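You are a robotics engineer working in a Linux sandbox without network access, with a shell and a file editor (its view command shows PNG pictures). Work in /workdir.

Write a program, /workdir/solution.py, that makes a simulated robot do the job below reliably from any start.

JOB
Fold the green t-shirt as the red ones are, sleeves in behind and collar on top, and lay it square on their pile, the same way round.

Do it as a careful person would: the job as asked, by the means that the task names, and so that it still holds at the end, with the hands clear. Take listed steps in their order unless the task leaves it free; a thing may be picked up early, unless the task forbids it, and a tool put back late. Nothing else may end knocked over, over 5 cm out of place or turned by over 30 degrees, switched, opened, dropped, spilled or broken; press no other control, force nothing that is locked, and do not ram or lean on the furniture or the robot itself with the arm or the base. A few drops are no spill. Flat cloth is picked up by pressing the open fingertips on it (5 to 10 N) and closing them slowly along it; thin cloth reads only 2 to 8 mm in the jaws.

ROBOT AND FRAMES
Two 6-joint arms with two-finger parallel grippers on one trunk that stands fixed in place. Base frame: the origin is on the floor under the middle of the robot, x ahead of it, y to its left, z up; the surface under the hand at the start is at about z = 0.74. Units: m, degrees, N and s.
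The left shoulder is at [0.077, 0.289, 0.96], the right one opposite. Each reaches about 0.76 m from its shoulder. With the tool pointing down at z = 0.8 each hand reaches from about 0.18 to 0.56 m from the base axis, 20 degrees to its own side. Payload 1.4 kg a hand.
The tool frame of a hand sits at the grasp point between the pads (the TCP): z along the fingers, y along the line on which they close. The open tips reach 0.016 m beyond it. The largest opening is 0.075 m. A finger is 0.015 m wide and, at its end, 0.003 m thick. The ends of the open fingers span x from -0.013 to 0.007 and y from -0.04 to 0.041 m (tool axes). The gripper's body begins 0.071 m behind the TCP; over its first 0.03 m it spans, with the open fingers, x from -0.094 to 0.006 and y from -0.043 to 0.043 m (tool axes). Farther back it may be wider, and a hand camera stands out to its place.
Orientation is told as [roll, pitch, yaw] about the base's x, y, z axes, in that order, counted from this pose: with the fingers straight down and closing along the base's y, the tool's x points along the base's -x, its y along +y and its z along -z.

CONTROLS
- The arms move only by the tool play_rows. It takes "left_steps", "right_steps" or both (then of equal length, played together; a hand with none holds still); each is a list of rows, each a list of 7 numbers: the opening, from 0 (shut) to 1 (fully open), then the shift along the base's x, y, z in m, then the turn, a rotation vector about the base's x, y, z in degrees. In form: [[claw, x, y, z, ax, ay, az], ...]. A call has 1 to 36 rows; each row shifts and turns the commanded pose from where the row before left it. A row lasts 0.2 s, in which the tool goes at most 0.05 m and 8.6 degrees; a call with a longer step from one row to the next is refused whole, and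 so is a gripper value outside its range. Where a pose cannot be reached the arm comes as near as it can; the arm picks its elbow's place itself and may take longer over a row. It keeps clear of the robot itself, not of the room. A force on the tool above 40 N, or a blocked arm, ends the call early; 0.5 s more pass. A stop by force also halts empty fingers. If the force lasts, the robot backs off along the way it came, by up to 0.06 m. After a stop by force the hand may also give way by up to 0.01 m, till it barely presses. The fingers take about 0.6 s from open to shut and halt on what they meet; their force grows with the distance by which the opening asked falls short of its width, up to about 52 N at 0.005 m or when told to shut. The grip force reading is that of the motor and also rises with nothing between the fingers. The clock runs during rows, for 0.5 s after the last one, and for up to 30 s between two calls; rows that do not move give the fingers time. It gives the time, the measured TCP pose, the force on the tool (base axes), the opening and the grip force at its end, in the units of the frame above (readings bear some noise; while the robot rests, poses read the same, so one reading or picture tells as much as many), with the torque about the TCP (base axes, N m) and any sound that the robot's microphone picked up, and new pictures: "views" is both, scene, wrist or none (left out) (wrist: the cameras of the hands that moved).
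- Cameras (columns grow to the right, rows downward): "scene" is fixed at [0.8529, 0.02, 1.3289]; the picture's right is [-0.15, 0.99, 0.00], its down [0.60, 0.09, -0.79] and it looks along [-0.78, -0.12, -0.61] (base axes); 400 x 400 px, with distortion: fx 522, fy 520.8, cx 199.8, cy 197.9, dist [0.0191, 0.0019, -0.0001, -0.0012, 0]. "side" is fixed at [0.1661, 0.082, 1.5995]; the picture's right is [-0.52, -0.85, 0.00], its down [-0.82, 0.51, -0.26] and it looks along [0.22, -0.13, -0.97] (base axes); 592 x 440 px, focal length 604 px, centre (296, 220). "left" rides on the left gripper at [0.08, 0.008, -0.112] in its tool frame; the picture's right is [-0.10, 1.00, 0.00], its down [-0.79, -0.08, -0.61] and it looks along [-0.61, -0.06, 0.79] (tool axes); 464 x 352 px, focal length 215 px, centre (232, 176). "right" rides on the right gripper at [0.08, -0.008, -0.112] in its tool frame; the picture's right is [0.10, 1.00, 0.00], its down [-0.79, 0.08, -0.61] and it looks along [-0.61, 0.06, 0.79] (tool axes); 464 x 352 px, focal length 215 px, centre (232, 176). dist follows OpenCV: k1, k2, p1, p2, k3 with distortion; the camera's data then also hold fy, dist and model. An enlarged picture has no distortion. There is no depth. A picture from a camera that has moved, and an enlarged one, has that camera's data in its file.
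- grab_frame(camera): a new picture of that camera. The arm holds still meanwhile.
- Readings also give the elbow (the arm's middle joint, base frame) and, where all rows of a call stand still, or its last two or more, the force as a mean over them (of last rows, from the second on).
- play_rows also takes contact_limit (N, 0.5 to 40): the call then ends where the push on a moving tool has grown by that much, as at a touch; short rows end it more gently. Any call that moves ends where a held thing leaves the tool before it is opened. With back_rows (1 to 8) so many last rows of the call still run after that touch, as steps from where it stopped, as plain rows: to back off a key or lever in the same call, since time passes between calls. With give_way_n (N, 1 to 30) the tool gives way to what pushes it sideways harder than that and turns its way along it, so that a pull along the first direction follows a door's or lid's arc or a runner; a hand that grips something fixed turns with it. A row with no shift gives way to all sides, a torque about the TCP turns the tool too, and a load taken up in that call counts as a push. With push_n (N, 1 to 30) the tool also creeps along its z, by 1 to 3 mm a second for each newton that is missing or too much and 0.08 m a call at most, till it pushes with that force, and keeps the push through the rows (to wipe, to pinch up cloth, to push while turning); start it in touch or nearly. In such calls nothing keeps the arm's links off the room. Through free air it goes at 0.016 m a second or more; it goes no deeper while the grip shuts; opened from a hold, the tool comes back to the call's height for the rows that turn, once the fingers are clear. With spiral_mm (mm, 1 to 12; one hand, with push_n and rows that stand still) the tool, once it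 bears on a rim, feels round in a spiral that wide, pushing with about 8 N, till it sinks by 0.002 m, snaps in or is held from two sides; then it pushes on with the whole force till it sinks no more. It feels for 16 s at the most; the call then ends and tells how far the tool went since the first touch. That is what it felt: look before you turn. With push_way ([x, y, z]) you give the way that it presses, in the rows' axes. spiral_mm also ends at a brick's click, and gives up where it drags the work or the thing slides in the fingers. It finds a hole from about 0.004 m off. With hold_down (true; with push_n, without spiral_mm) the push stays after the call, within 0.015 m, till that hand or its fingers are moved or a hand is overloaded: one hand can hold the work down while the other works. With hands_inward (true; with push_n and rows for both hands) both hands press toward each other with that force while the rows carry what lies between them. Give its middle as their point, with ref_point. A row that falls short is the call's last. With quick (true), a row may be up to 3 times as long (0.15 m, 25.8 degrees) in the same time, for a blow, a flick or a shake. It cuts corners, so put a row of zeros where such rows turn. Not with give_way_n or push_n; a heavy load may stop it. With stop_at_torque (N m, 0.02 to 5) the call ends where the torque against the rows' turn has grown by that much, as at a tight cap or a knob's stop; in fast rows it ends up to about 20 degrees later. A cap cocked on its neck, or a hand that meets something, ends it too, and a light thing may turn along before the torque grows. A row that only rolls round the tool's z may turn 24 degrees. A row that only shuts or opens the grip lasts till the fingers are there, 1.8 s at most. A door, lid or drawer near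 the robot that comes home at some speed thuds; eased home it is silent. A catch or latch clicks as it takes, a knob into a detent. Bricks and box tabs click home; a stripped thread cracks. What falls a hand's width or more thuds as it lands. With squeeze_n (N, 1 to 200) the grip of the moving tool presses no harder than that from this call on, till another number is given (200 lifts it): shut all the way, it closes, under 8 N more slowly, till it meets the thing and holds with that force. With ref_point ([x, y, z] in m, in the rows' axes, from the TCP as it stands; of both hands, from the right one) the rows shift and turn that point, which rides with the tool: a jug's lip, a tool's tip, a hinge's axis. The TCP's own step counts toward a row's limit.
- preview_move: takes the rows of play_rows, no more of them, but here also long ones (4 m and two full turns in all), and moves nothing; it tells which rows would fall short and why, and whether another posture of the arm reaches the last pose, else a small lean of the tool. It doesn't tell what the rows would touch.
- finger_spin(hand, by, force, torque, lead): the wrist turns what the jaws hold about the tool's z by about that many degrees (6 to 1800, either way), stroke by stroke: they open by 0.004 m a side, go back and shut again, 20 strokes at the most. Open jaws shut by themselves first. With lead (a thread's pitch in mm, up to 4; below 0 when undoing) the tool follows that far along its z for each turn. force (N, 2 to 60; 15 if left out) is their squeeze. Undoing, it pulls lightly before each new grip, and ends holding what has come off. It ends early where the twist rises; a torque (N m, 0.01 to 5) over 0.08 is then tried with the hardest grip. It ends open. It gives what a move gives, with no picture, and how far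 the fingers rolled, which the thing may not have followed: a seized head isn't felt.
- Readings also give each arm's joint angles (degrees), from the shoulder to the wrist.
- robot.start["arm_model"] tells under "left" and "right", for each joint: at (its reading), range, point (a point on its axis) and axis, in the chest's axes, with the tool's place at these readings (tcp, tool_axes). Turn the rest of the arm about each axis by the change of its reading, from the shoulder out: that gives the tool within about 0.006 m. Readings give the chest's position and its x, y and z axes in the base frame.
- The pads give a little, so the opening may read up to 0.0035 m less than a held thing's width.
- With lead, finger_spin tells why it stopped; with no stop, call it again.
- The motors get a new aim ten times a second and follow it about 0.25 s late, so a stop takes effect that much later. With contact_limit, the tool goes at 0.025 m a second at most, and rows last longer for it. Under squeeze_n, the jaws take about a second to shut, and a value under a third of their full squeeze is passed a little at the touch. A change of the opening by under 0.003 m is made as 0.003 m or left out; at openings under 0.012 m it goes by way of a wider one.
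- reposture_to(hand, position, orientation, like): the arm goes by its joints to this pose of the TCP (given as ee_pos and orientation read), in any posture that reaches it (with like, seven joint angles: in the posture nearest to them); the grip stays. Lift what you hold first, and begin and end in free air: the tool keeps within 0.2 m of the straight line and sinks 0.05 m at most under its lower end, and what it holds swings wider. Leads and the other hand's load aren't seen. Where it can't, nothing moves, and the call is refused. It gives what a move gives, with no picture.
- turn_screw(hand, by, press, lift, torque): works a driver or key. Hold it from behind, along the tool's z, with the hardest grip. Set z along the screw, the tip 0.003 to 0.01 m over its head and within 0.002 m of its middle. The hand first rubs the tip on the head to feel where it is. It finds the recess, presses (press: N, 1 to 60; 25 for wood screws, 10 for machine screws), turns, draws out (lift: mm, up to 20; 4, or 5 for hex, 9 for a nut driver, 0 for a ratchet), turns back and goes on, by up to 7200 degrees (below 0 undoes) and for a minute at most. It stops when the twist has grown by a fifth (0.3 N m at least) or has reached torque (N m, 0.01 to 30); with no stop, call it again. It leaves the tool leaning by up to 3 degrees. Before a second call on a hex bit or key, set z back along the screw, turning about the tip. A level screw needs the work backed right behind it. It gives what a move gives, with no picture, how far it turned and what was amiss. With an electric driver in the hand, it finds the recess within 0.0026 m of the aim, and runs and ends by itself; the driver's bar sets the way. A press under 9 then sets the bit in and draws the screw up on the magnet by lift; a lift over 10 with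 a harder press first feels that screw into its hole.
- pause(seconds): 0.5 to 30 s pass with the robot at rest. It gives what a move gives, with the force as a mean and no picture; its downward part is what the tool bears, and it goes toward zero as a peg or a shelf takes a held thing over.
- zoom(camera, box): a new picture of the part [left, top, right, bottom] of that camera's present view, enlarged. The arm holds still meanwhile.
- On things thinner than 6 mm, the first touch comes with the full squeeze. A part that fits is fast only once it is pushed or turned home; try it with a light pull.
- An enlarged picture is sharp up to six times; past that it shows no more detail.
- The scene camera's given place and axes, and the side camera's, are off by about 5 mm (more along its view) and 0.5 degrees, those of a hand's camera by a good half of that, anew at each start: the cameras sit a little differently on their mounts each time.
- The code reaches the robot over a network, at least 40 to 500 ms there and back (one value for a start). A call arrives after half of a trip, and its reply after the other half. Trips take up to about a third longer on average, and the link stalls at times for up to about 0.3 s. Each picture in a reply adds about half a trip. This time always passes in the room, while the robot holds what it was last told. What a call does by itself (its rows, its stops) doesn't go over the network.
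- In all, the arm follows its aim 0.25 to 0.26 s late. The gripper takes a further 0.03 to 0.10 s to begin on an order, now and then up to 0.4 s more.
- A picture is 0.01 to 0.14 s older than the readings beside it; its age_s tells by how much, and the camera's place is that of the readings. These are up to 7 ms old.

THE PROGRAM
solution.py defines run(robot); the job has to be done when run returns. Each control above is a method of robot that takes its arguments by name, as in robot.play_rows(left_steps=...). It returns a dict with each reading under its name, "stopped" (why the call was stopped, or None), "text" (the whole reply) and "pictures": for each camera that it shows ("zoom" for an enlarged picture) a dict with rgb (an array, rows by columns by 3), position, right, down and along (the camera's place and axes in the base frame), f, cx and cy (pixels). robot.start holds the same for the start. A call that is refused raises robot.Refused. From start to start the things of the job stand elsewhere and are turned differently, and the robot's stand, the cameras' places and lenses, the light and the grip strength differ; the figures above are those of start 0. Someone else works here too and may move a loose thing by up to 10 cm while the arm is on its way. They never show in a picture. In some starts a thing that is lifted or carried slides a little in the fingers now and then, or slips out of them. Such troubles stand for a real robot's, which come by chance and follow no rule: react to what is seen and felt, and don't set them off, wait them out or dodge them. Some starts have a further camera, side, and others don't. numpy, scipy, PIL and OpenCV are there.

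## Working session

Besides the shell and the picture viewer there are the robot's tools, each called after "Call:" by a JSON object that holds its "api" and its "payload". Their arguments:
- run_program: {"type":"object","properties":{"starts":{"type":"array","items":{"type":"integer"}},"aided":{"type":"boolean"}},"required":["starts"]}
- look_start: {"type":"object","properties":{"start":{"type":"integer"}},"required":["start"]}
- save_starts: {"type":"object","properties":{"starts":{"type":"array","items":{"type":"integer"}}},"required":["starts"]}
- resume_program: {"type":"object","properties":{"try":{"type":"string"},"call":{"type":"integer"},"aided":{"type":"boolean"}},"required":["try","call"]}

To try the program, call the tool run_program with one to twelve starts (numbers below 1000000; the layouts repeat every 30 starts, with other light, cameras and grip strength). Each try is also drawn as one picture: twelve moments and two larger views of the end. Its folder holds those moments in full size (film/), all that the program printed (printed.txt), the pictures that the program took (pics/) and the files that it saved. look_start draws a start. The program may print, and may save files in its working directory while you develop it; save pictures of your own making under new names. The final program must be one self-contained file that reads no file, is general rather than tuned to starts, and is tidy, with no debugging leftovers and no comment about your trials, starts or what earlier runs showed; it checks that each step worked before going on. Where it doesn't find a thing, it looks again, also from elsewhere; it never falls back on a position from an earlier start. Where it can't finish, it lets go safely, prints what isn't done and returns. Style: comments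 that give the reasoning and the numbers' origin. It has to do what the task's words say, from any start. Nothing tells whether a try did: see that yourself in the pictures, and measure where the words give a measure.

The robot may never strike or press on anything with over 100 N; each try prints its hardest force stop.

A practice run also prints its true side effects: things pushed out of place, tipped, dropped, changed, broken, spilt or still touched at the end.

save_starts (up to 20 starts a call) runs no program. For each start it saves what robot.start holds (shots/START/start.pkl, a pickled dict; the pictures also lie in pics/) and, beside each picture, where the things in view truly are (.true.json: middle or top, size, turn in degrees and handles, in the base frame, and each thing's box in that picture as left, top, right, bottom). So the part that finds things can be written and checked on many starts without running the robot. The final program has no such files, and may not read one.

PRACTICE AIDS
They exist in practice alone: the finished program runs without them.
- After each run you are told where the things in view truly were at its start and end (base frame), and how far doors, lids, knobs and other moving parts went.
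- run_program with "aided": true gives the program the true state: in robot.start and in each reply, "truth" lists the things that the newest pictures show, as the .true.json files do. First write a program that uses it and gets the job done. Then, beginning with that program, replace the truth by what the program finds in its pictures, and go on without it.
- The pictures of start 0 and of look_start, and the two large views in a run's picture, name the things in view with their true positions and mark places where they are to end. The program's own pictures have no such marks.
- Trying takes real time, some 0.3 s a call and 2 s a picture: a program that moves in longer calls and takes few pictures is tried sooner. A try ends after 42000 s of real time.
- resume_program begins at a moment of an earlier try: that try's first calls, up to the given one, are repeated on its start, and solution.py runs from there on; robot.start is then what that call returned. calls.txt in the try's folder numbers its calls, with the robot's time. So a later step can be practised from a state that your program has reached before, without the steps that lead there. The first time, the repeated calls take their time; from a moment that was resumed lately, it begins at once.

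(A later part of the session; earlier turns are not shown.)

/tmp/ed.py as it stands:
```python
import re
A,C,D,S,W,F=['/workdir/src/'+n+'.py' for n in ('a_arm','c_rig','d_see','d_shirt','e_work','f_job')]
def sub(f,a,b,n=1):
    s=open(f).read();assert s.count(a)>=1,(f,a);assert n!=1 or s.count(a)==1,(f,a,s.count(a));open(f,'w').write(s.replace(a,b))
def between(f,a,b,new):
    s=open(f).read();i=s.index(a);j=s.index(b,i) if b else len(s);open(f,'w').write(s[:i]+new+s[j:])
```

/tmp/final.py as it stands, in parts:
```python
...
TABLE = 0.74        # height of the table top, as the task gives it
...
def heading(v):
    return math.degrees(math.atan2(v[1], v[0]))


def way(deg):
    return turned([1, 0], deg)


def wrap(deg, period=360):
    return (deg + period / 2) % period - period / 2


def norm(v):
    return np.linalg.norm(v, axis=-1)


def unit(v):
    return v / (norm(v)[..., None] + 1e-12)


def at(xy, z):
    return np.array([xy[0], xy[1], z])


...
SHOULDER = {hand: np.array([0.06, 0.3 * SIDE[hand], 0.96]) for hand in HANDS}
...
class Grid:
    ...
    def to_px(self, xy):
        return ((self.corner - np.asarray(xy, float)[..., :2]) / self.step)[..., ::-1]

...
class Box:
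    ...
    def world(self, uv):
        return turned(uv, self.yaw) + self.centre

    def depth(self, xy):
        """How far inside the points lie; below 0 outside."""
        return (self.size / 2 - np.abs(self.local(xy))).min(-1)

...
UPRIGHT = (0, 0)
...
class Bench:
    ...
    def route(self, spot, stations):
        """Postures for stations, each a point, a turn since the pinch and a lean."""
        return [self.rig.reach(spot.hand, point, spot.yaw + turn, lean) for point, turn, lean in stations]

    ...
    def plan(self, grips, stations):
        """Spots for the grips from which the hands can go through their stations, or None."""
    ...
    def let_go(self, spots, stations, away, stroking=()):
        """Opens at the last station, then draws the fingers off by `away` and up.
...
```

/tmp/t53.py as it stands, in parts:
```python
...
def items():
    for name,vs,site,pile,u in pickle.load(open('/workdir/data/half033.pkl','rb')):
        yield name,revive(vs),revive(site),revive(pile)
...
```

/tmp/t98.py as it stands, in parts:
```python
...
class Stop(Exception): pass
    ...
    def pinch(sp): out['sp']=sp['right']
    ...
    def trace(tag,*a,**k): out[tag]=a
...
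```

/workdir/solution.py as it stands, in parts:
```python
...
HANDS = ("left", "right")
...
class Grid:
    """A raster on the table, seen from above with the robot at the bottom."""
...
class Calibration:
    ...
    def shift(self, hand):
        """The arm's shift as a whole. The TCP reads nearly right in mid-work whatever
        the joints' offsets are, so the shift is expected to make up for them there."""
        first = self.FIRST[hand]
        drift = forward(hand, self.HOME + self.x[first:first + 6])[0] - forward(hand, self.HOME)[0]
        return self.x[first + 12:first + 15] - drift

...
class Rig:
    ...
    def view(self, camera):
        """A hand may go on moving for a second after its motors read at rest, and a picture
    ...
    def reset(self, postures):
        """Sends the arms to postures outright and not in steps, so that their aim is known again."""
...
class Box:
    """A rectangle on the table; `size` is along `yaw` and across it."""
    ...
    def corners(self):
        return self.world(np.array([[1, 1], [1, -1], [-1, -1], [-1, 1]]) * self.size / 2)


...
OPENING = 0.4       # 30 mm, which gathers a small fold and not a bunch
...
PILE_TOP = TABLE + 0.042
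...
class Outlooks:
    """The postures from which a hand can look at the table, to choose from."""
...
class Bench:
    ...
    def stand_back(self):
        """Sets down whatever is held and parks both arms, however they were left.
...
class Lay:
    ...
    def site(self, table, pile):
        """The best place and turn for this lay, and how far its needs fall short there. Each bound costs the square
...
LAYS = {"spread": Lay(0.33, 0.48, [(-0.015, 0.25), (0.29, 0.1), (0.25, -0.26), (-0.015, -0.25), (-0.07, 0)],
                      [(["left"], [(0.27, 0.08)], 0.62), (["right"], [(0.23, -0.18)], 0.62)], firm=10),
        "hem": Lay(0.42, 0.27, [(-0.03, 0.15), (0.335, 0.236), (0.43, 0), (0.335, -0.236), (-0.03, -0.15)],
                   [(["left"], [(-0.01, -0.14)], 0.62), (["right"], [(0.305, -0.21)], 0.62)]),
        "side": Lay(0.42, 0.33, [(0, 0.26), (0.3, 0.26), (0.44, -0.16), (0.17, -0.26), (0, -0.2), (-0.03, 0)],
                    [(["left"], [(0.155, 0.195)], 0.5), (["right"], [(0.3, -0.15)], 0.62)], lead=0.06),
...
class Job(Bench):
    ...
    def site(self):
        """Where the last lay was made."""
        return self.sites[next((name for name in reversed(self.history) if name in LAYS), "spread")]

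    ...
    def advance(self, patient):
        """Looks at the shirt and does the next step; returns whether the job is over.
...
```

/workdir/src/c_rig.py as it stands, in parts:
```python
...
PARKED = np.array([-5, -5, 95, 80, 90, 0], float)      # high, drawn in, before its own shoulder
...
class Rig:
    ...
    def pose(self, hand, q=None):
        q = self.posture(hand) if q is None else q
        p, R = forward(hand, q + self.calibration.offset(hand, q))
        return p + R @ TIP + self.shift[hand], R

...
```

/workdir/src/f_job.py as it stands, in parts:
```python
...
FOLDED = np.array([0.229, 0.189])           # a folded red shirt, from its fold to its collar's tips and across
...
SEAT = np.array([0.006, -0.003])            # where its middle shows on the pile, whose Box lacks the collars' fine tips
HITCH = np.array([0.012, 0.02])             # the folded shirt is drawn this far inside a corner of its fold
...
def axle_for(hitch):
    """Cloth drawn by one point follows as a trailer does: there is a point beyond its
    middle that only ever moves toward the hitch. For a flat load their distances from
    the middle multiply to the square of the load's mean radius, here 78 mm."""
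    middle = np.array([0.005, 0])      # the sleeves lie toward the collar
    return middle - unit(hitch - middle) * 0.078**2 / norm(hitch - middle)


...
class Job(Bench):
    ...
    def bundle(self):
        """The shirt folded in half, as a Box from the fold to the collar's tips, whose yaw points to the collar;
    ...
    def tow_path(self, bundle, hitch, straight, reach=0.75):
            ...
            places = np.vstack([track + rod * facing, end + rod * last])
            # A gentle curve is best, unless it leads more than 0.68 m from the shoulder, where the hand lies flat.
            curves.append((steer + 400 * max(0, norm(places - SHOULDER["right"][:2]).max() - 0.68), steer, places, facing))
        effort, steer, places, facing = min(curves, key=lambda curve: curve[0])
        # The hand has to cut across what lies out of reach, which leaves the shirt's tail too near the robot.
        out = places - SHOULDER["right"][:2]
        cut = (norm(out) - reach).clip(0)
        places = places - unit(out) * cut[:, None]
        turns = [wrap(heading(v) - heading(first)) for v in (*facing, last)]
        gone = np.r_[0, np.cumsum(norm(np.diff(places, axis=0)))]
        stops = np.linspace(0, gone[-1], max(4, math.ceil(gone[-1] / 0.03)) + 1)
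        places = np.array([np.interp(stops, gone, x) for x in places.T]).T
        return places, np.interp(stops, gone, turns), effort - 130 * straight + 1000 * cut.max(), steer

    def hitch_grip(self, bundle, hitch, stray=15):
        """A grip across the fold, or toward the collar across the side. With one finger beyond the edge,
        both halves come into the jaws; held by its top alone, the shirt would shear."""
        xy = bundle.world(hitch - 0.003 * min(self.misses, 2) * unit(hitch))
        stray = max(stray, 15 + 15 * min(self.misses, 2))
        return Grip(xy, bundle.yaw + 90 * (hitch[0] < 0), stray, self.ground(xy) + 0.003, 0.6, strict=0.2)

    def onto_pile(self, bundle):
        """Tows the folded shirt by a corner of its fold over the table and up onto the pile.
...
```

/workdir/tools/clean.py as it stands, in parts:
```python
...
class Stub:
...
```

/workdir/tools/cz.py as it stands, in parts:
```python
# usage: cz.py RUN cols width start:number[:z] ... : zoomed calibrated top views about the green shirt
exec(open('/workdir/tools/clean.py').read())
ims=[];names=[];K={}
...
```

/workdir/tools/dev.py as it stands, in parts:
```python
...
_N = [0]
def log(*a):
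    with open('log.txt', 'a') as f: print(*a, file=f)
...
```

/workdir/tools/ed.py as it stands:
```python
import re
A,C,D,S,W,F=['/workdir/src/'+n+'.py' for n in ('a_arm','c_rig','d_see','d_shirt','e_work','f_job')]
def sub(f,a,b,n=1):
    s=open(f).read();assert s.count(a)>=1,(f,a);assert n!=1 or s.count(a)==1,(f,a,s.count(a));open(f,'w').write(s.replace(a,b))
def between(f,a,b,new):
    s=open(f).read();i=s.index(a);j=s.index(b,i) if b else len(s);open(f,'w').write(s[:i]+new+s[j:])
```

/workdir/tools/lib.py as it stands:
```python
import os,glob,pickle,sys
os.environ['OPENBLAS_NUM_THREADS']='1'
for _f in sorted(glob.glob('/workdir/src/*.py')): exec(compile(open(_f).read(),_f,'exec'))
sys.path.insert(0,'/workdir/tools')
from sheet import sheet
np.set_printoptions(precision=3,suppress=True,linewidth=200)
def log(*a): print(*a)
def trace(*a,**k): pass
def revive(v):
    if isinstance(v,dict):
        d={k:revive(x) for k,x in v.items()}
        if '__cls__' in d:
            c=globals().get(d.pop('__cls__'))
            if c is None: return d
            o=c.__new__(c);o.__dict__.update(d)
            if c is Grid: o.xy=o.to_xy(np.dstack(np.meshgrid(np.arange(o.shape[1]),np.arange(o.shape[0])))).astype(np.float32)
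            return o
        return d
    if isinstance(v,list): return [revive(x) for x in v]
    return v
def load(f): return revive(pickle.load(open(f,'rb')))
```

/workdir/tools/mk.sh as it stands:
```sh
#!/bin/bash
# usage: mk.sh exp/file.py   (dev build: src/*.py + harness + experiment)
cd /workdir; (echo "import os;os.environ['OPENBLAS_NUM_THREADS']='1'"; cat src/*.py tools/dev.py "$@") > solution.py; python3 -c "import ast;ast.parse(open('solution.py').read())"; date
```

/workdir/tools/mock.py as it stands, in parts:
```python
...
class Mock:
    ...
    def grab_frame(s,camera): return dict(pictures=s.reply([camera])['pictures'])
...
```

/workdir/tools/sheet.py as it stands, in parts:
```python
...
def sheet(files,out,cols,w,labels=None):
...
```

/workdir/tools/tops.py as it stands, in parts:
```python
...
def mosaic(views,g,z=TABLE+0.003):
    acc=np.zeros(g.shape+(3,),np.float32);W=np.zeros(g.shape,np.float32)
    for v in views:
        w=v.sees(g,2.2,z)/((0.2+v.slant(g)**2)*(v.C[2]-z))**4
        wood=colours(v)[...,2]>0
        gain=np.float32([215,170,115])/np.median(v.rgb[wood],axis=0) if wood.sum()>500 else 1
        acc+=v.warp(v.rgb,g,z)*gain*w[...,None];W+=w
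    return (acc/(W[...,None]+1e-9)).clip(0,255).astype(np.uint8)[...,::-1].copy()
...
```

```bash
cd /workdir; python3 - <<'E'
exec(open('/workdir/tools/ed.py').read())
sub(F,'''        turns = [wrap(heading(v) - heading(first)) for v in (*facing, last)]
''','''        turns = np.array([wrap(heading(v) - heading(first)) for v in (*facing, last)])
        # Out there the hand stays turned, which keeps its camera off to the side and lets it lie flatter.
        turns[norm(out) > 0.745] = turns.max()
''')
E
python3 /tmp/t98.py
```

```text
256 [0.006 0.001 0.003] (93, 63, np.float64(0.77)) model -2.2 t 0.2
256 [0.006 0.001 0.003] (98, 45, np.float64(0.76)) model -0.4 t 0.2
286 [ 0.005 -0.003  0.003] (86, 41, np.float64(0.76)) model -1.2 t 0.2
346 [ 0.009 -0.002  0.002] (78, 48, np.float64(0.77)) model -2.3 t 0.1
    [0.515 0.09  0.755] 0.599 0 [38. 74. 36. 46. 89. 39.] tilt 22
    [0.539 0.073 0.765] 0.607 11 [36. 73. 35. 44. 89. 26.] tilt 25
    [0.565 0.061 0.765] 0.621 21 [35. 73. 36. 39. 89. 14.] tilt 29
    [0.593 0.052 0.765] 0.638 30 [33. 75. 34. 36. 90.  3.] tilt 33
    [0.621 0.044 0.777] 0.658 38 [32. 74. 35. 31. 90. -6.] tilt 38
    [0.649 0.036 0.799] 0.678 44 [ 31.  72.  38.  24.  90. -13.] tilt 44
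    [0.677 0.027 0.821] 0.698 47 [ 29.  73.  35.  21.  91. -18.] tilt 49
    [0.704 0.017 0.824] 0.718 49 [ 28.  75.  33.  15.  91. -22.] tilt 54
    [0.731 0.005 0.83 ] 0.737 49 [ 26.  76.  34.   7.  91. -23.] tilt 60
    [ 0.755 -0.012  0.845] 0.753 49 [ 24.  76.  35.  -0.  91. -26.] tilt 66
    [ 0.776 -0.032  0.845] 0.764 49 [ 22.  79.  33.  -5.  91. -28.] tilt 70
    [ 0.788 -0.059  0.845] 0.767 49 [ 20.  79.  35.  -9.  92. -30.] tilt 72
    [ 0.79  -0.088  0.845] 0.76 49 [ 18.  78.  33.  -2.  92. -32.] tilt 68
    [ 0.782 -0.115  0.84 ] 0.745 39 [ 16.  75.  35.   3.  91. -24.] tilt 63
    [ 0.766 -0.14   0.827] 0.724 -7 [11. 74. 37. 11. 88. 20.] tilt 56
    [ 0.747 -0.162  0.814] 0.701 -20 [ 9. 73. 35. 21. 88. 30.] tilt 48
    [ 0.733 -0.187  0.802] 0.682 -27 [ 7. 74. 34. 28. 88. 35.] tilt 42
    [ 0.727 -0.215  0.796] 0.673 -27 [ 5. 73. 36. 29. 88. 33.] tilt 40
376 [ 0.004 -0.002 -0.   ] (68, 40, np.float64(0.76)) model -2.3 t 0.2
406 [ 0.006 -0.003  0.001] (88, 42, np.float64(0.76)) model -1.2 t 0.2
436 [0.007 0.003 0.003] (88, 48, np.float64(0.76)) model -1.4 t 0.2
325 [ 0.001 -0.009  0.001] (132, 42, np.float64(0.77)) model 6.4 t 0.2
    [0.51  0.079 0.755] 0.589 0 [37. 75. 33. 48. 89. 40.] tilt 21
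    [0.536 0.063 0.765] 0.599 13 [36. 74. 34. 45. 89. 25.] tilt 25
    [0.564 0.053 0.765] 0.615 25 [34. 73. 36. 38. 90. 12.] tilt 30
    [0.592 0.044 0.765] 0.634 36 [33. 74. 37. 32. 90. -0.] tilt 35
    [0.621 0.036 0.765] 0.654 44 [ 32.  75.  37.  26.  91. -10.] tilt 40
    [0.649 0.028 0.775] 0.674 50 [ 30.  76.  36.  21.  91. -17.] tilt 45
    [0.678 0.018 0.79 ] 0.695 53 [ 29.  77.  34.  17.  91. -22.] tilt 50
    [0.706 0.008 0.806] 0.715 55 [ 27.  77.  34.  11.  92. -26.] tilt 56
    [ 0.733 -0.004  0.828] 0.735 56 [ 26.  77.  34.   3.  92. -28.] tilt 63
    [ 0.76  -0.017  0.845] 0.755 56 [ 24.  79.  34.  -7.  92. -30.] tilt 71
    [ 0.783 -0.034  0.845] 0.77 56 [ 22.  83.  34. -20.  92. -33.] tilt 80
    [ 0.793 -0.063  0.845] 0.77 56 [ 20.  83.  34. -20.  93. -35.] tilt 80
    [ 0.801 -0.091  0.845] 0.77 56 [ 18.  83.  33. -18.  93. -37.] tilt 79
    [ 0.809 -0.12   0.845] 0.77 56 [ 16.  83.  34. -18.  93. -39.] tilt 79
    [ 0.815 -0.149  0.845] 0.77 56 [ 14.  83.  34. -19.  93. -41.] tilt 79
    [ 0.82  -0.178  0.845] 0.77 56 [ 12.  83.  33. -17.  93. -43.] tilt 78
    [ 0.824 -0.208  0.845] 0.77 56 [ 10.  83.  34. -17.  93. -46.] tilt 78
    [ 0.813 -0.234  0.845] 0.756 56 [  8.  79.  35.  -6.  93. -47.] tilt 70
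    [ 0.799 -0.259  0.834] 0.74 -22 [ 1. 77. 35.  3. 89. 27.] tilt 63
    [ 0.793 -0.288  0.825] 0.733 -22 [-1. 77. 34.  7. 89. 25.] tilt 60
```

```bash
cd /workdir; cat > exp/r1.py <<'E'
def overdue(job): return False
def snap(rig,tag,cams=()):
    if tag=='tow':
        cv2.imwrite(f's_{_N[0]:03d}_{tag}_side.jpg',rig.robot.grab_frame(camera=SNAPCAM)['pictures'][SNAPCAM]['rgb'][...,::-1])
@guarded
def run(robot):
    Q=open('/workdir/data/queue.txt').read().splitlines();open('/workdir/data/queue.txt','w').write('\n'.join(Q[1:]))
    log('   # VARIANT',Q[0]);exec(Q[0],globals())
    d=pickle.load(open('/workdir/data/'+STATE,'rb'));J=Job(robot);r=J.rig
    r.calibration.x=d['x'];r.shift={h:r.calibration.shift(h) for h in HANDS};r.walls=d['walls']
    J.table,J.pile=Box(**d['table']),Box(**d['pile']);J.bare_pile=J.pile;r.block=J.pile,PILE_TOP
    r.reset(dict(r.aim));r.grip=dict.fromkeys(HANDS,OPENING)
    J.outlooks={h:Outlooks(r,h,r.view(h)) for h in HANDS}
    c=J.table.corners();lo,hi=np.maximum(c.min(0)-.1,(-.1,-.95)),np.minimum(c.max(0)+.1,(.95,.8));J.grid=Grid((lo+hi)/2,(hi-lo)/2,.003)
    J.sites={n:l.site(J.table,J.pile)[0] for n,l in LAYS.items()};J.history=d.get('history',['start','over','strip','half','across'])
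    J.top=type('T',(),{'outline':np.array([[.4,0]])})
    for step in range(STEPS):
        try:
            if J.advance(False): break
        except Trouble as t: trace('TROUBLE',t);J.stand_back()
    trace('END',J.undone)
E
ls runs/033_start325/pics | grep -c side; echo "STATE='l25.pkl';STEPS=4;SNAPCAM='scene'" > data/queue.txt; tools/mk.sh exp/r1.py; cat tools/ml.sh
```

```text
4
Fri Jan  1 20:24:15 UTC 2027
#!/bin/bash
# usage: ml.sh layouts... : run the mock and print the essentials
cd /workdir
printf '%s\n' "$@" | xargs -P2 -I{} sh -c 'python3 tools/mock.py {} > /tmp/mock{}.out 2>&1'
for l in "$@"; do echo "=== $l"; tail -4 /tmp/mock$l.out|cut -c1-200; grep -aE "^   # (${PAT:-site|after_|lane|no plan|TROUBLE|MISS|tow |across|nudge|END})|Error|File" /tmp/mock$l/log.txt | sed 's/np.float64//g;s/array//g' | cut -c5-150 | awk '/^ after|^ site/{printf "\n"} {printf "%s |", $0}' | head -${H:-16} | cut -c1-${W:-330}; echo; done
```

Call:
{"api": "resume_program", "payload": {"try": "033_start325", "call": 243, "aided": true}}

```text
start 325: the program ran to its end; ended at 291 s after 31 calls; force stops 0; side effects: none; picture: runs/035_start325/film.png
truly, at the start (base frame, m): green t-shirt middle [0.554, 0.125, 0.767], its own corners (two of the hem, then the upper outer ends) [[0.485, 0.178, 0.742], [0.516, 0.15, 0.742], [0.625, 0.127, 0.741], [0.474, 0.132, 0.751]], the middle of its top edge [0.483, 0.186, 0.743], 24% lying open
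truly, at the end (base frame, m): green t-shirt middle [0.784, -0.175, 0.794], its own corners (two of the hem, then the upper outer ends) [[0.816, -0.081, 0.79], [0.851, -0.15, 0.79], [0.758, -0.143, 0.787], [0.831, -0.192, 0.792]], the middle of its top edge [0.851, -0.088, 0.783], 28% lying open; folded red t-shirt middle [0.807, -0.158, 0.771], turned -43.0 degrees; folded red t-shirt middle [0.811, -0.147, 0.75], turned -46.0 degrees
```

```bash
cd /workdir; grep -v grab_frame runs/035_start325/log.txt | cut -c1-220; python3 tools/tops.py v/a.png 3 600 'runs/035_start325/tr_*after*.pkl'
```

```text
   T {'own_corners': [[0.488, 0.283, 0.751], [0.535, 0.225, 0.753], [0.449, 0.212, 0.746], [0.528, 0.184, 0.75]], 'neck': [0.489, 0.22, 0.768], 'top_z': 0.817}
   # VARIANT STATE='l25.pkl';STEPS=4;SNAPCAM='scene'
1 [260.5|836] reposture_to
   # reset left [-0.1  0.   0.2 -0.1  0.   0.1]
2 [261.3|836] reposture_to
   # reset right [0.1 0.  0.  0.  0.  0. ]
7 [264.3|840] play_rows l2:[0.438 0.347 1.231] F[1.3, 2.7, 2.8] w0.0296 r2:[0.468 0.063 1.056] F[-0.5, 0.8, 0.3] w0.0304
   # after_across 2 0.0356
   # box [0.478 0.185] 64.7 [0.186 0.193] out 0.006 in 0.022 creases 8.6
12 [267.0|843] play_rows r6:[ 0.582 -0.281  1.195] F[1.7, -0.7, 0.6] w0.0304
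15 [268.7|844] play_rows r3:[ 0.583 -0.19   1.131] F[-9.7, 0.5, -6.3] w0.0304
   R top [0.807, -0.156] -44.0
   R low [0.811, -0.147] -46.0
   # pile {'centre': array([ 0.793, -0.161]), 'yaw': 45.83030319213867, 'size': array([0.209, 0.184])}
   # tow [245, 255, 265, 275, 218, 228, 238, 248, 192, 202, 212, 222, 168, 178, 188, 198, 146, 156, 166, 176, 120, 130, 140, 150] 120 42 0.78
   # tow [245, 255, 265, 275, 218, 228, 238, 248, 192, 202, 212, 222, 168, 178, 188, 198, 146, 156, 166, 176, 120, 130, 140, 150] 130 42 0.77
18 [271.7|847] play_rows l9:[0.245 0.454 1.038] F[1.4, -0.7, -1.3] w0.0296 r9:[0.505 0.089 0.849] F[0.9, 0.2, 0.9] w0.0454
   # hover {'right': (array([ 0.01 , -0.004]), np.float64(0.06012785104155016))} {'right': array([ 0.   , -0.001, -0.003])}
21 [275.7|873] play_rows r15:[0.505 0.094 0.766] F[4.2, 7.6, 7.3] w0.0081
   T {'own_corners': [[0.491, 0.276, 0.751], [0.537, 0.215, 0.753], [0.45, 0.206, 0.746], [0.528, 0.174, 0.75]], 'neck': [0.49, 0.212, 0.765], 'top_z': 0.819}
   # pinched {'right': (array([0.511, 0.085, 0.749]), array([0.512, 0.079]), -10, 38.0, 0.0081)}
22 [283.9|974] play_rows r36:[ 0.787 -0.254  0.842] F[-17.5, 0.7, 2.1] w0.007
   T {'own_corners': [[0.803, -0.054, 0.792], [0.846, -0.118, 0.79], [0.755, -0.125, 0.787], [0.831, -0.164, 0.795]], 'neck': [0.839, -0.058, 0.783], 'top_z': 0.853}
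   R top [0.807, -0.158] -43.0
23 [284.9|985] play_rows r2:[ 0.782 -0.283  0.84 ] F[11.4, 0.9, -2.2] w0.007
   T {'own_corners': [[0.816, -0.081, 0.79], [0.85, -0.15, 0.79], [0.758, -0.143, 0.787], [0.83, -0.193, 0.794]], 'neck': [0.851, -0.089, 0.783], 'top_z': 0.848}
   T {'own_corners': [[0.816, -0.081, 0.79], [0.85, -0.15, 0.79], [0.758, -0.143, 0.787], [0.83, -0.193, 0.794]], 'neck': [0.851, -0.089, 0.783], 'top_z': 0.848}
25 [287.2|1003] play_rows r7:[ 0.78  -0.301  0.949] F[-4.2, -0.1, -2.2] w0.045
   T {'own_corners': [[0.816, -0.081, 0.79], [0.851, -0.15, 0.79], [0.758, -0.143, 0.787], [0.831, -0.192, 0.792]], 'neck': [0.851, -0.088, 0.783], 'top_z': 0.832}
26 [289.2|1004] play_rows r7:[ 0.581 -0.28   1.204] F[0.6, -0.3, 1.5] w0.03
29 [290.8|1005] play_rows r3:[ 0.583 -0.189  1.131] F[9.9, -1.5, 5.4] w0.03
   # pile {'centre': array([ 0.793, -0.161]), 'yaw': 45.83030319213867, 'size': array([0.209, 0.184])}
   # after_pile 2 0.0404
   # box [ 0.783 -0.17 ] 55.0 [0.211 0.188] out 0.011 in 0.016 creases 0.0
   # lies [-0.009  0.002] 9.1 [0.221 0.188] askew 0.036 out 0.011 fill 0.97 chest [-0.04 -0.01] creases 0.0
   # fault isn't square on the pile
   # END isn't square on the pile
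```

View /workdir/v/a.png

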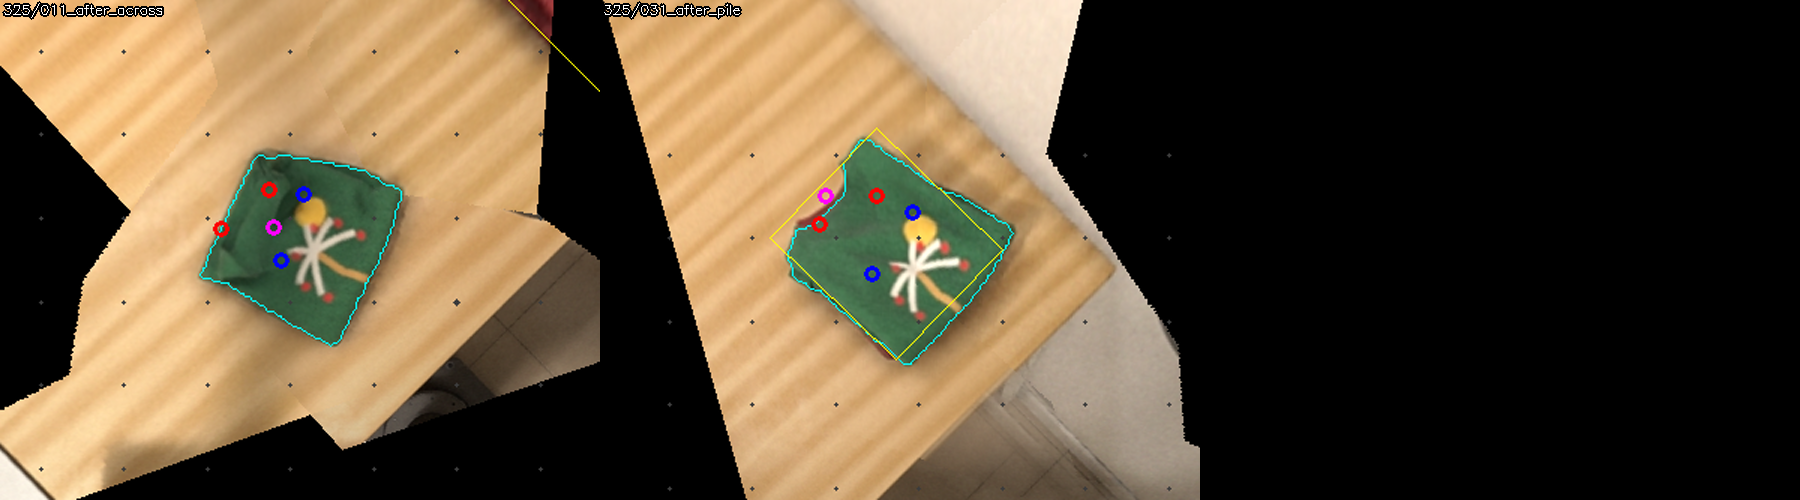

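```bash
cd /workdir; cat exp/r1.py > exp/r2.py; cat >> exp/r2.py <<'E'
ZFAR=0.105
def polar_tow(self,bundle):
    hitch=HITCH-bundle.size/2;grip=self.hitch_grip(bundle,hitch);S=SHOULDER['right'][:2]
    a,b=bundle.world(hitch)-S,self.pile.world(SEAT+BEY+hitch)-S
    ph=np.linspace(heading(a),heading(b),200);arc=np.radians(ph[0]-ph)*.72
    r=np.minimum.reduce([np.full(200,REACH),norm(a)+OUT*arc,norm(b)+IN*(arc[-1]-arc)])
    P=S+r[:,None]*np.array([way(p) for p in ph])
    line=heading(hitch-axle_for(hitch));ax=P[0]-.088*way(bundle.yaw+line);T=[]
    for p in P:
        if norm(p-ax)>.088: ax=p-.088*unit(p-ax)
        T.append(wrap(heading(p-ax)-line-bundle.yaw))
    T=np.array(T);log('   # model',wrap(T[-1]+bundle.yaw-self.pile.yaw));T[-1]=wrap(self.pile.yaw-bundle.yaw)+ENDTURN;T[r>.745]=min(T.max(),62)
    gone=np.r_[0,np.cumsum(norm(np.diff(P,axis=0)))];stops=np.linspace(0,gone[-1],math.ceil(gone[-1]/.03)+1)
    places=np.array([np.interp(stops,gone,x) for x in P.T]).T;turns=np.interp(stops,gone,T)
    to_go=gone[-1]-stops
    heights = np.maximum.reduce([
        np.interp(to_go, [0, 0.03, 0.12, 0.2, 0.3, 0.4], [0.014, 0.02, 0.06, 0.06, 0.03, -0.017]) + PILE_TOP,
        np.interp(-self.pile.depth(places), [0.02, 0.12], [PILE_TOP + 0.042, TABLE]) * (to_go > 0.15),
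        np.interp(norm(places - S), [0.63, 0.72, 0.75, 0.77], TABLE + np.array([0, 0.07, 0.105, ZFAR]))])
    heights[0] = grip.z + 0.012
    stations = {"right": [(at(xy, z), turn, UPRIGHT) for xy, z, turn in zip(places, heights, turns)]}
    spots=self.plan({'right':grip},stations)
    if not spots: log('   # NO PLAN');raise SystemExit
    self.pinch(spots);self.carry(spots,stations,SPEED);snap(self.rig,'tow')
    self.let_go(spots, stations, 0.015 * way(self.pile.yaw + heading(hitch)))
    return True
SPEED=.12;ENDTURN=0
Job.onto_pile=polar_tow
E
cat > /tmp/t99.py <<'E'
exec(open('/workdir/tools/clean.py').read())
class Stop(Exception): pass
t=open('/workdir/exp/r2.py').read();exec(t[t.index('ZFAR=0.105'):])
st=pickle.load(open('/workdir/shots/325/start.pkl','rb'))
for line in open('/workdir/data/queue.txt').read().splitlines():
    ZFAR=.105;exec(line);print(line)
    d=pickle.load(open('/workdir/data/'+STATE,'rb'))
    J=Job(Stub(st));r=J.rig;b,J.pile=Box(**d['b']),Box(**d['pile']);r.calibration.x=d['x'];J.table=Box(**d['table']);r.walls=d['walls']
    r.shift={h:r.calibration.shift(h) for h in HANDS};r.aim={h:PARKED for h in HANDS};r.block=J.pile,PILE_TOP
    out={}
    def carry(sp,st,v): out['st']=st['right'];out['q']=J.route(sp['right'],st['right']);raise Stop
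    J.pinch,J.carry=lambda s:0,carry
    try: J.onto_pile(b)
    except Stop: pass
    except SystemExit: continue
    if len(sys.argv)>1:
      for x,q in zip(out['st'],out['q']):
        p,R=J.rig.pose('right',q);print('   ',x[0],round(norm(x[0][:2]-SHOULDER['right'][:2]),3),round(x[1]),q.round(),'tilt',round(math.degrees(math.acos(-R[2,2]))))
E
cat > data/queue.txt <<'E'
STATE='l25.pkl';STEPS=2;SNAPCAM='scene';REACH=.77;OUT=1.3;IN=1.0;BEY=(.014,-.008)
STATE='l25.pkl';STEPS=2;SNAPCAM='scene';REACH=.775;OUT=2;IN=1.0;BEY=(.014,-.008);ZFAR=.125
E
python3 /tmp/t99.py v
```

```text
STATE='l25.pkl';STEPS=2;SNAPCAM='scene';REACH=.77;OUT=1.3;IN=1.0;BEY=(.014,-.008)
   # model 1.092220325265771
    [0.51  0.079 0.755] 0.589 0 [37. 75. 33. 48. 89. 40.] tilt 21
    [0.539 0.082 0.765] 0.613 18 [37. 74. 36. 40. 89. 22.] tilt 29
    [0.568 0.084 0.765] 0.637 34 [37. 76. 33. 34. 90.  6.] tilt 35
    [0.597 0.085 0.765] 0.661 46 [36. 77. 33. 26. 90. -7.] tilt 41
    [0.626 0.085 0.782] 0.684 55 [ 36.  76.  37.  17.  91. -17.] tilt 48
    [0.654 0.083 0.8  ] 0.707 61 [ 35.  77.  34.  13.  92. -24.] tilt 54
    [0.683 0.081 0.822] 0.73 65 [ 34.  77.  36.   3.  92. -30.] tilt 62
    [0.712 0.077 0.845] 0.753 62 [ 32.  78.  35.  -7.  92. -29.] tilt 71
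    [0.737 0.067 0.845] 0.77 62 [ 31.  84.  34. -21.  92. -31.] tilt 81
    [0.75  0.042 0.845] 0.77 62 [ 29.  84.  34. -21.  92. -33.] tilt 81
    [0.762 0.015 0.845] 0.77 62 [ 27.  84.  33. -19.  93. -35.] tilt 80
    [ 0.774 -0.011  0.845] 0.77 62 [ 25.  84.  34. -20.  93. -37.] tilt 80
    [ 0.784 -0.038  0.845] 0.77 62 [ 23.  84.  34. -20.  93. -39.] tilt 80
    [ 0.793 -0.065  0.845] 0.77 62 [ 21.  84.  34. -20.  93. -41.] tilt 80
    [ 0.802 -0.093  0.845] 0.77 62 [ 19.  84.  33. -18.  93. -43.] tilt 79
    [ 0.809 -0.121  0.845] 0.77 62 [ 17.  83.  34. -19.  93. -45.] tilt 79
    [ 0.815 -0.149  0.845] 0.77 62 [ 14.  83.  34. -19.  93. -47.] tilt 79
    [ 0.82  -0.177  0.845] 0.77 62 [ 12.  83.  33. -17.  93. -50.] tilt 78
    [ 0.824 -0.206  0.845] 0.77 62 [ 10.  83.  34. -18.  93. -52.] tilt 78
    [ 0.827 -0.235  0.845] 0.77 62 [  8.  83.  34. -18.  94. -54.] tilt 78
    [ 0.816 -0.259  0.845] 0.757 62 [  7.  80.  33.  -4.  94. -55.] tilt 69
    [ 0.797 -0.281  0.83 ] 0.737 -19 [ 0. 77. 35.  4. 89. 23.] tilt 62
STATE='l25.pkl';STEPS=2;SNAPCAM='scene';REACH=.775;OUT=2;IN=1.0;BEY=(.014,-.008);ZFAR=.125
   # model -1.2462773955233217
    [0.51  0.079 0.755] 0.589 0 [37. 75. 33. 48. 89. 40.] tilt 21
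    [0.538 0.088 0.765] 0.616 19 [37. 73. 38. 37. 89. 21.] tilt 30
    [0.567 0.095 0.765] 0.642 36 [38. 75. 36. 30. 90.  4.] tilt 37
    [0.595 0.102 0.77 ] 0.669 50 [ 38.  76.  37.  21.  91. -10.] tilt 44
    [0.624 0.107 0.791] 0.695 61 [ 37.  76.  36.  15.  91. -22.] tilt 51
    [0.652 0.112 0.812] 0.721 69 [ 37.  77.  36.   6.  92. -30.] tilt 59
    [0.681 0.115 0.842] 0.747 67 [ 36.  79.  33.  -2.  92. -30.] tilt 68
    [0.71  0.118 0.865] 0.773 62 [ 35.  83.  33. -21.  92. -26.] tilt 83
    [0.727 0.095 0.865] 0.775 62 [ 33.  84.  33. -25.  92. -29.] tilt 85
    [0.741 0.07  0.865] 0.775 62 [ 31.  84.  34. -25.  92. -31.] tilt 85
    [0.755 0.044 0.865] 0.775 62 [ 29.  84.  33. -23.  92. -33.] tilt 84
    [0.767 0.017 0.865] 0.775 62 [ 27.  83.  33. -23.  93. -35.] tilt 84
    [ 0.778 -0.009  0.865] 0.775 62 [ 25.  83.  34. -23.  93. -37.] tilt 84
    [ 0.789 -0.037  0.865] 0.775 62 [ 23.  83.  33. -22.  93. -39.] tilt 83
    [ 0.798 -0.064  0.865] 0.775 62 [ 20.  83.  33. -22.  93. -41.] tilt 83
    [ 0.807 -0.092  0.865] 0.775 62 [ 18.  83.  34. -22.  93. -43.] tilt 83
    [ 0.814 -0.12   0.865] 0.775 62 [ 16.  83.  33. -21.  93. -46.] tilt 82
    [ 0.82  -0.149  0.865] 0.775 62 [ 14.  83.  33. -21.  93. -48.] tilt 82
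    [ 0.825 -0.178  0.865] 0.775 62 [ 12.  83.  34. -21.  93. -50.] tilt 82
    [ 0.829 -0.207  0.865] 0.775 62 [ 10.  83.  33. -19.  94. -52.] tilt 81
    [ 0.832 -0.236  0.865] 0.775 62 [  8.  83.  34. -20.  94. -54.] tilt 81
    [ 0.816 -0.259  0.852] 0.757 62 [  7.  79.  33.  -3.  94. -55.] tilt 69
    [ 0.797 -0.281  0.83 ] 0.737 -19 [ 0. 77. 35.  4. 89. 23.] tilt 62
```

```bash
cd /workdir; tools/mk.sh exp/r2.py
```

```text
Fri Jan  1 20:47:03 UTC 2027
```

Call:
{"api": "resume_program", "payload": {"try": "033_start325", "call": 243, "aided": true}}

```text
start 325: the program ran to its end; ended at 290 s after 28 calls; force stops 0; side effects: none; picture: runs/036_start325/film.png
truly, at the start (base frame, m): green t-shirt middle [0.554, 0.125, 0.767], its own corners (two of the hem, then the upper outer ends) [[0.485, 0.178, 0.742], [0.516, 0.15, 0.742], [0.625, 0.127, 0.741], [0.474, 0.132, 0.751]], the middle of its top edge [0.483, 0.186, 0.743], 24% lying open
truly, at the end (base frame, m): green t-shirt middle [0.79, -0.18, 0.794], its own corners (two of the hem, then the upper outer ends) [[0.81, -0.084, 0.791], [0.856, -0.154, 0.788], [0.762, -0.153, 0.787], [0.839, -0.19, 0.793]], the middle of its top edge [0.844, -0.084, 0.783], 27% lying open
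```

Call:
{"api": "resume_program", "payload": {"try": "033_start325", "call": 243, "aided": true}}

```text
start 325: the program ran to its end; ended at 292 s after 31 calls; force stops 0; side effects: none; picture: runs/037_start325/film.png
truly, at the start (base frame, m): green t-shirt middle [0.554, 0.125, 0.767], its own corners (two of the hem, then the upper outer ends) [[0.485, 0.178, 0.742], [0.516, 0.15, 0.742], [0.625, 0.127, 0.741], [0.474, 0.132, 0.751]], the middle of its top edge [0.483, 0.186, 0.743], 24% lying open
truly, at the end (base frame, m): green t-shirt middle [0.799, -0.181, 0.796], its own corners (two of the hem, then the upper outer ends) [[0.826, -0.085, 0.789], [0.863, -0.154, 0.788], [0.777, -0.153, 0.788], [0.846, -0.194, 0.793]], the middle of its top edge [0.861, -0.088, 0.783], 27% lying open; folded red t-shirt middle [0.807, -0.157, 0.771], turned -44.0 degrees; folded red t-shirt middle [0.811, -0.147, 0.75], turned -46.0 degrees
```

```bash
cd /workdir; cat > tools/res.sh <<'E'
#!/bin/bash
# usage: res.sh N : essentials and end pictures of the last N resumed tries
cd /workdir; D=$(ls -d runs/* | tail -$1)
for d in $D; do echo "== $d"; grep -aE "VARIANT|# (lies|fault|nudge|model|MISS|TROUBLE|NO PLAN|no plan|END|pinched|tow)|STOPPED|!!|Error" $d/log.txt | cut -c1-220; grep -a "^   T" $d/log.txt | tail -1 | cut -c1-200; grep -a "^   R" $d/log.txt | sed -n '1,2p;$p' | paste - - -; done
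python3 - $D <<'P'
exec(open('/workdir/tools/tops.py').read().split("if __name__")[0])
ims=[];names=[]
for d in sys.argv[1:]:
  for f in sorted(glob.glob(d+'/tr_*_after_pile.pkl')+glob.glob(d+'/tr_*_after_nudge.pkl')):
    t=load(f);c=t['lines'][0][:4];g=Grid(c.mean(0),.19,.0008);im=mosaic(t['views'],g,t['z']-.002);im=np.clip((im/255.)**0.75*270,0,255).astype(np.uint8)
    b=Box(c.mean(0),heading(c[0]-c[3]),(0,0));b=Box(b.world(SEAT),b.yaw,FOLDED)
    cv2.polylines(im,[np.round(g.to_px(b.corners())).astype(np.int32)],True,(255,0,255),1);ims.append(im);names.append(d[5:8]+f[-16:-4])
if ims: sheet(ims,'/workdir/v/a.png',min(4,len(ims)),430,names)
P
E
chmod +x tools/res.sh; tools/res.sh 3
```

```text
== runs/035_start325
   # VARIANT STATE='l25.pkl';STEPS=4;SNAPCAM='scene'
   # tow [245, 255, 265, 275, 218, 228, 238, 248, 192, 202, 212, 222, 168, 178, 188, 198, 146, 156, 166, 176, 120, 130, 140, 150] 120 42 0.78
   # tow [245, 255, 265, 275, 218, 228, 238, 248, 192, 202, 212, 222, 168, 178, 188, 198, 146, 156, 166, 176, 120, 130, 140, 150] 130 42 0.77
   # pinched {'right': (array([0.511, 0.085, 0.749]), array([0.512, 0.079]), -10, 38.0, 0.0081)}
   # lies [-0.009  0.002] 9.1 [0.221 0.188] askew 0.036 out 0.011 fill 0.97 chest [-0.04 -0.01] creases 0.0
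   # fault isn't square on the pile
   # END isn't square on the pile
   T {'own_corners': [[0.816, -0.081, 0.79], [0.851, -0.15, 0.79], [0.758, -0.143, 0.787], [0.831, -0.192, 0.792]], 'neck': [0.851, -0.088, 0.783], 'top_z': 0.832}
   R top [0.807, -0.156] -44.0	   R low [0.811, -0.147] -46.0	   R top [0.807, -0.158] -43.0
== runs/036_start325
   # VARIANT STATE='l25.pkl';STEPS=2;SNAPCAM='scene';REACH=.77;OUT=1.3;IN=1.0;BEY=(.014,-.008)
   # model 0.9115103475724027
   # pinched {'right': (array([0.511, 0.087, 0.748]), array([0.512, 0.08 ]), -10, 37.0, 0.0081)}
   # lies [-0.01  -0.005] 15.5 [0.219 0.19 ] askew 0.05 out 0.01 fill 0.96 chest [-0.038 -0.012] creases 0.0
   # fault isn't square on the pile
   # END isn't square on the pile
   T {'own_corners': [[0.81, -0.084, 0.791], [0.856, -0.154, 0.788], [0.762, -0.153, 0.787], [0.839, -0.19, 0.793]], 'neck': [0.844, -0.084, 0.783], 'top_z': 0.825}
   R top [0.807, -0.156] -44.0	   R low [0.811, -0.147] -46.0	   R top [0.808, -0.159] -43.0
== runs/037_start325
   # VARIANT STATE='l25.pkl';STEPS=2;SNAPCAM='scene';REACH=.775;OUT=2;IN=1.0;BEY=(.014,-.008);ZFAR=.125
   # model -1.4888196497301465
   # pinched {'right': (array([0.51 , 0.087, 0.747]), array([0.512, 0.08 ]), -10, 37.0, 0.0081)}
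   # lies [-0.003 -0.012] 15.2 [0.223 0.184] askew 0.044 out 0.009 fill 0.94 chest [-0.037 -0.008] creases 0.0
   # fault isn't square on the pile
   # END isn't square on the pile
   T {'own_corners': [[0.826, -0.085, 0.789], [0.863, -0.154, 0.788], [0.777, -0.153, 0.788], [0.846, -0.194, 0.793]], 'neck': [0.861, -0.088, 0.783], 'top_z': 0.832}
   R top [0.807, -0.156] -44.0	   R low [0.811, -0.147] -46.0	   R top [0.807, -0.157] -44.0
```

View /workdir/v/a.png

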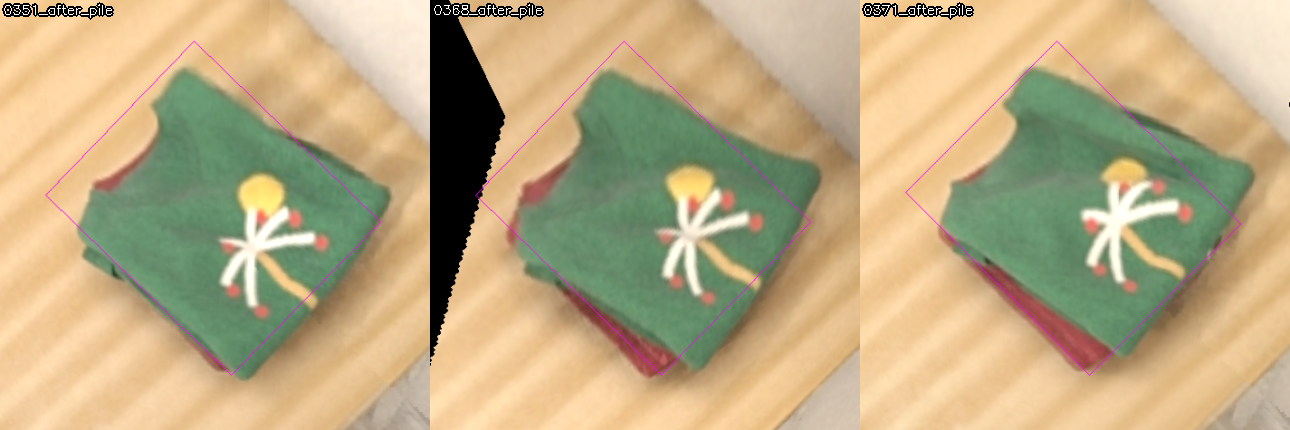

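```bash
cd /workdir; cat > data/queue.txt <<'E'
STATE='l25.pkl';STEPS=2;SNAPCAM='scene';REACH=.775;OUT=2;IN=1.0;BEY=(.002,.012);ZFAR=.125
STATE='l25.pkl';STEPS=2;SNAPCAM='scene';REACH=.775;OUT=1.3;IN=0.55;BEY=(.006,.004);ZFAR=.115
E
python3 /tmp/t99.py
```

```text
STATE='l25.pkl';STEPS=2;SNAPCAM='scene';REACH=.775;OUT=2;IN=1.0;BEY=(.002,.012);ZFAR=.125
   # model -8.457637470441284
STATE='l25.pkl';STEPS=2;SNAPCAM='scene';REACH=.775;OUT=1.3;IN=0.55;BEY=(.006,.004);ZFAR=.115
   # model -1.1419892725085674
```

Call:
{"api": "resume_program", "payload": {"try": "033_start325", "call": 243, "aided": true}}

```text
start 325: the program ran to its end; ended at 291 s after 28 calls; force stops 0; side effects: none; picture: runs/038_start325/film.png
truly, at the start (base frame, m): green t-shirt middle [0.554, 0.125, 0.767], its own corners (two of the hem, then the upper outer ends) [[0.485, 0.178, 0.742], [0.516, 0.15, 0.742], [0.625, 0.127, 0.741], [0.474, 0.132, 0.751]], the middle of its top edge [0.483, 0.186, 0.743], 24% lying open
truly, at the end (base frame, m): green t-shirt middle [0.785, -0.159, 0.796], its own corners (two of the hem, then the upper outer ends) [[0.823, -0.066, 0.789], [0.856, -0.143, 0.787], [0.769, -0.126, 0.789], [0.828, -0.178, 0.793]], the middle of its top edge [0.857, -0.077, 0.783], 26% lying open
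```

Call:
{"api": "resume_program", "payload": {"try": "033_start325", "call": 243, "aided": true}}

```text
start 325: the program ran to its end; ended at 292 s after 31 calls; force stops 0; side effects: none; picture: runs/039_start325/film.png
truly, at the start (base frame, m): green t-shirt middle [0.554, 0.125, 0.767], its own corners (two of the hem, then the upper outer ends) [[0.485, 0.178, 0.742], [0.516, 0.15, 0.742], [0.625, 0.127, 0.741], [0.474, 0.132, 0.751]], the middle of its top edge [0.483, 0.186, 0.743], 24% lying open
truly, at the end (base frame, m): green t-shirt middle [0.779, -0.158, 0.794], its own corners (two of the hem, then the upper outer ends) [[0.82, -0.067, 0.792], [0.853, -0.143, 0.787], [0.757, -0.126, 0.787], [0.826, -0.178, 0.792]], the middle of its top edge [0.853, -0.077, 0.786], 28% lying open; folded red t-shirt middle [0.807, -0.157, 0.771], turned -44.0 degrees; folded red t-shirt middle [0.811, -0.147, 0.75], turned -46.0 degrees
```

```bash
cd /workdir; tools/res.sh 2
```

```text
== runs/038_start325
   # VARIANT STATE='l25.pkl';STEPS=2;SNAPCAM='scene';REACH=.775;OUT=2;IN=1.0;BEY=(.002,.012);ZFAR=.125
   # model -8.886571242911657
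   # pinched {'right': (array([0.51 , 0.086, 0.749]), array([0.512, 0.08 ]), -10, 37.0, 0.0081)}
   # lies [0.004 0.012] 7.3 [0.215 0.18 ] askew 0.034 out 0.01 fill 0.95 chest [-0.038 -0.009] creases 1.2
   # fault isn't square on the pile
   # END isn't square on the pile
   T {'own_corners': [[0.823, -0.066, 0.789], [0.856, -0.143, 0.787], [0.769, -0.126, 0.789], [0.828, -0.178, 0.793]], 'neck': [0.857, -0.077, 0.783], 'top_z': 0.839}
   R top [0.807, -0.156] -44.0	   R low [0.811, -0.147] -46.0	   R top [0.807, -0.157] -44.0
== runs/039_start325
   # VARIANT STATE='l25.pkl';STEPS=2;SNAPCAM='scene';REACH=.775;OUT=1.3;IN=0.55;BEY=(.006,.004);ZFAR=.115
   # model -1.2810063916896866
   # pinched {'right': (array([0.51 , 0.087, 0.749]), array([0.512, 0.08 ]), -10, 37.0, 0.0079)}
   # lies [0.001 0.015] 7.2 [0.221 0.186] askew 0.034 out 0.012 fill 0.97 chest [-0.041 -0.007] creases 0.0
   # fault isn't square on the pile
   # END isn't square on the pile
   T {'own_corners': [[0.82, -0.067, 0.792], [0.853, -0.143, 0.787], [0.757, -0.126, 0.787], [0.826, -0.178, 0.792]], 'neck': [0.853, -0.077, 0.786], 'top_z': 0.839}
   R top [0.807, -0.156] -44.0	   R low [0.811, -0.147] -46.0	   R top [0.807, -0.157] -44.0
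```

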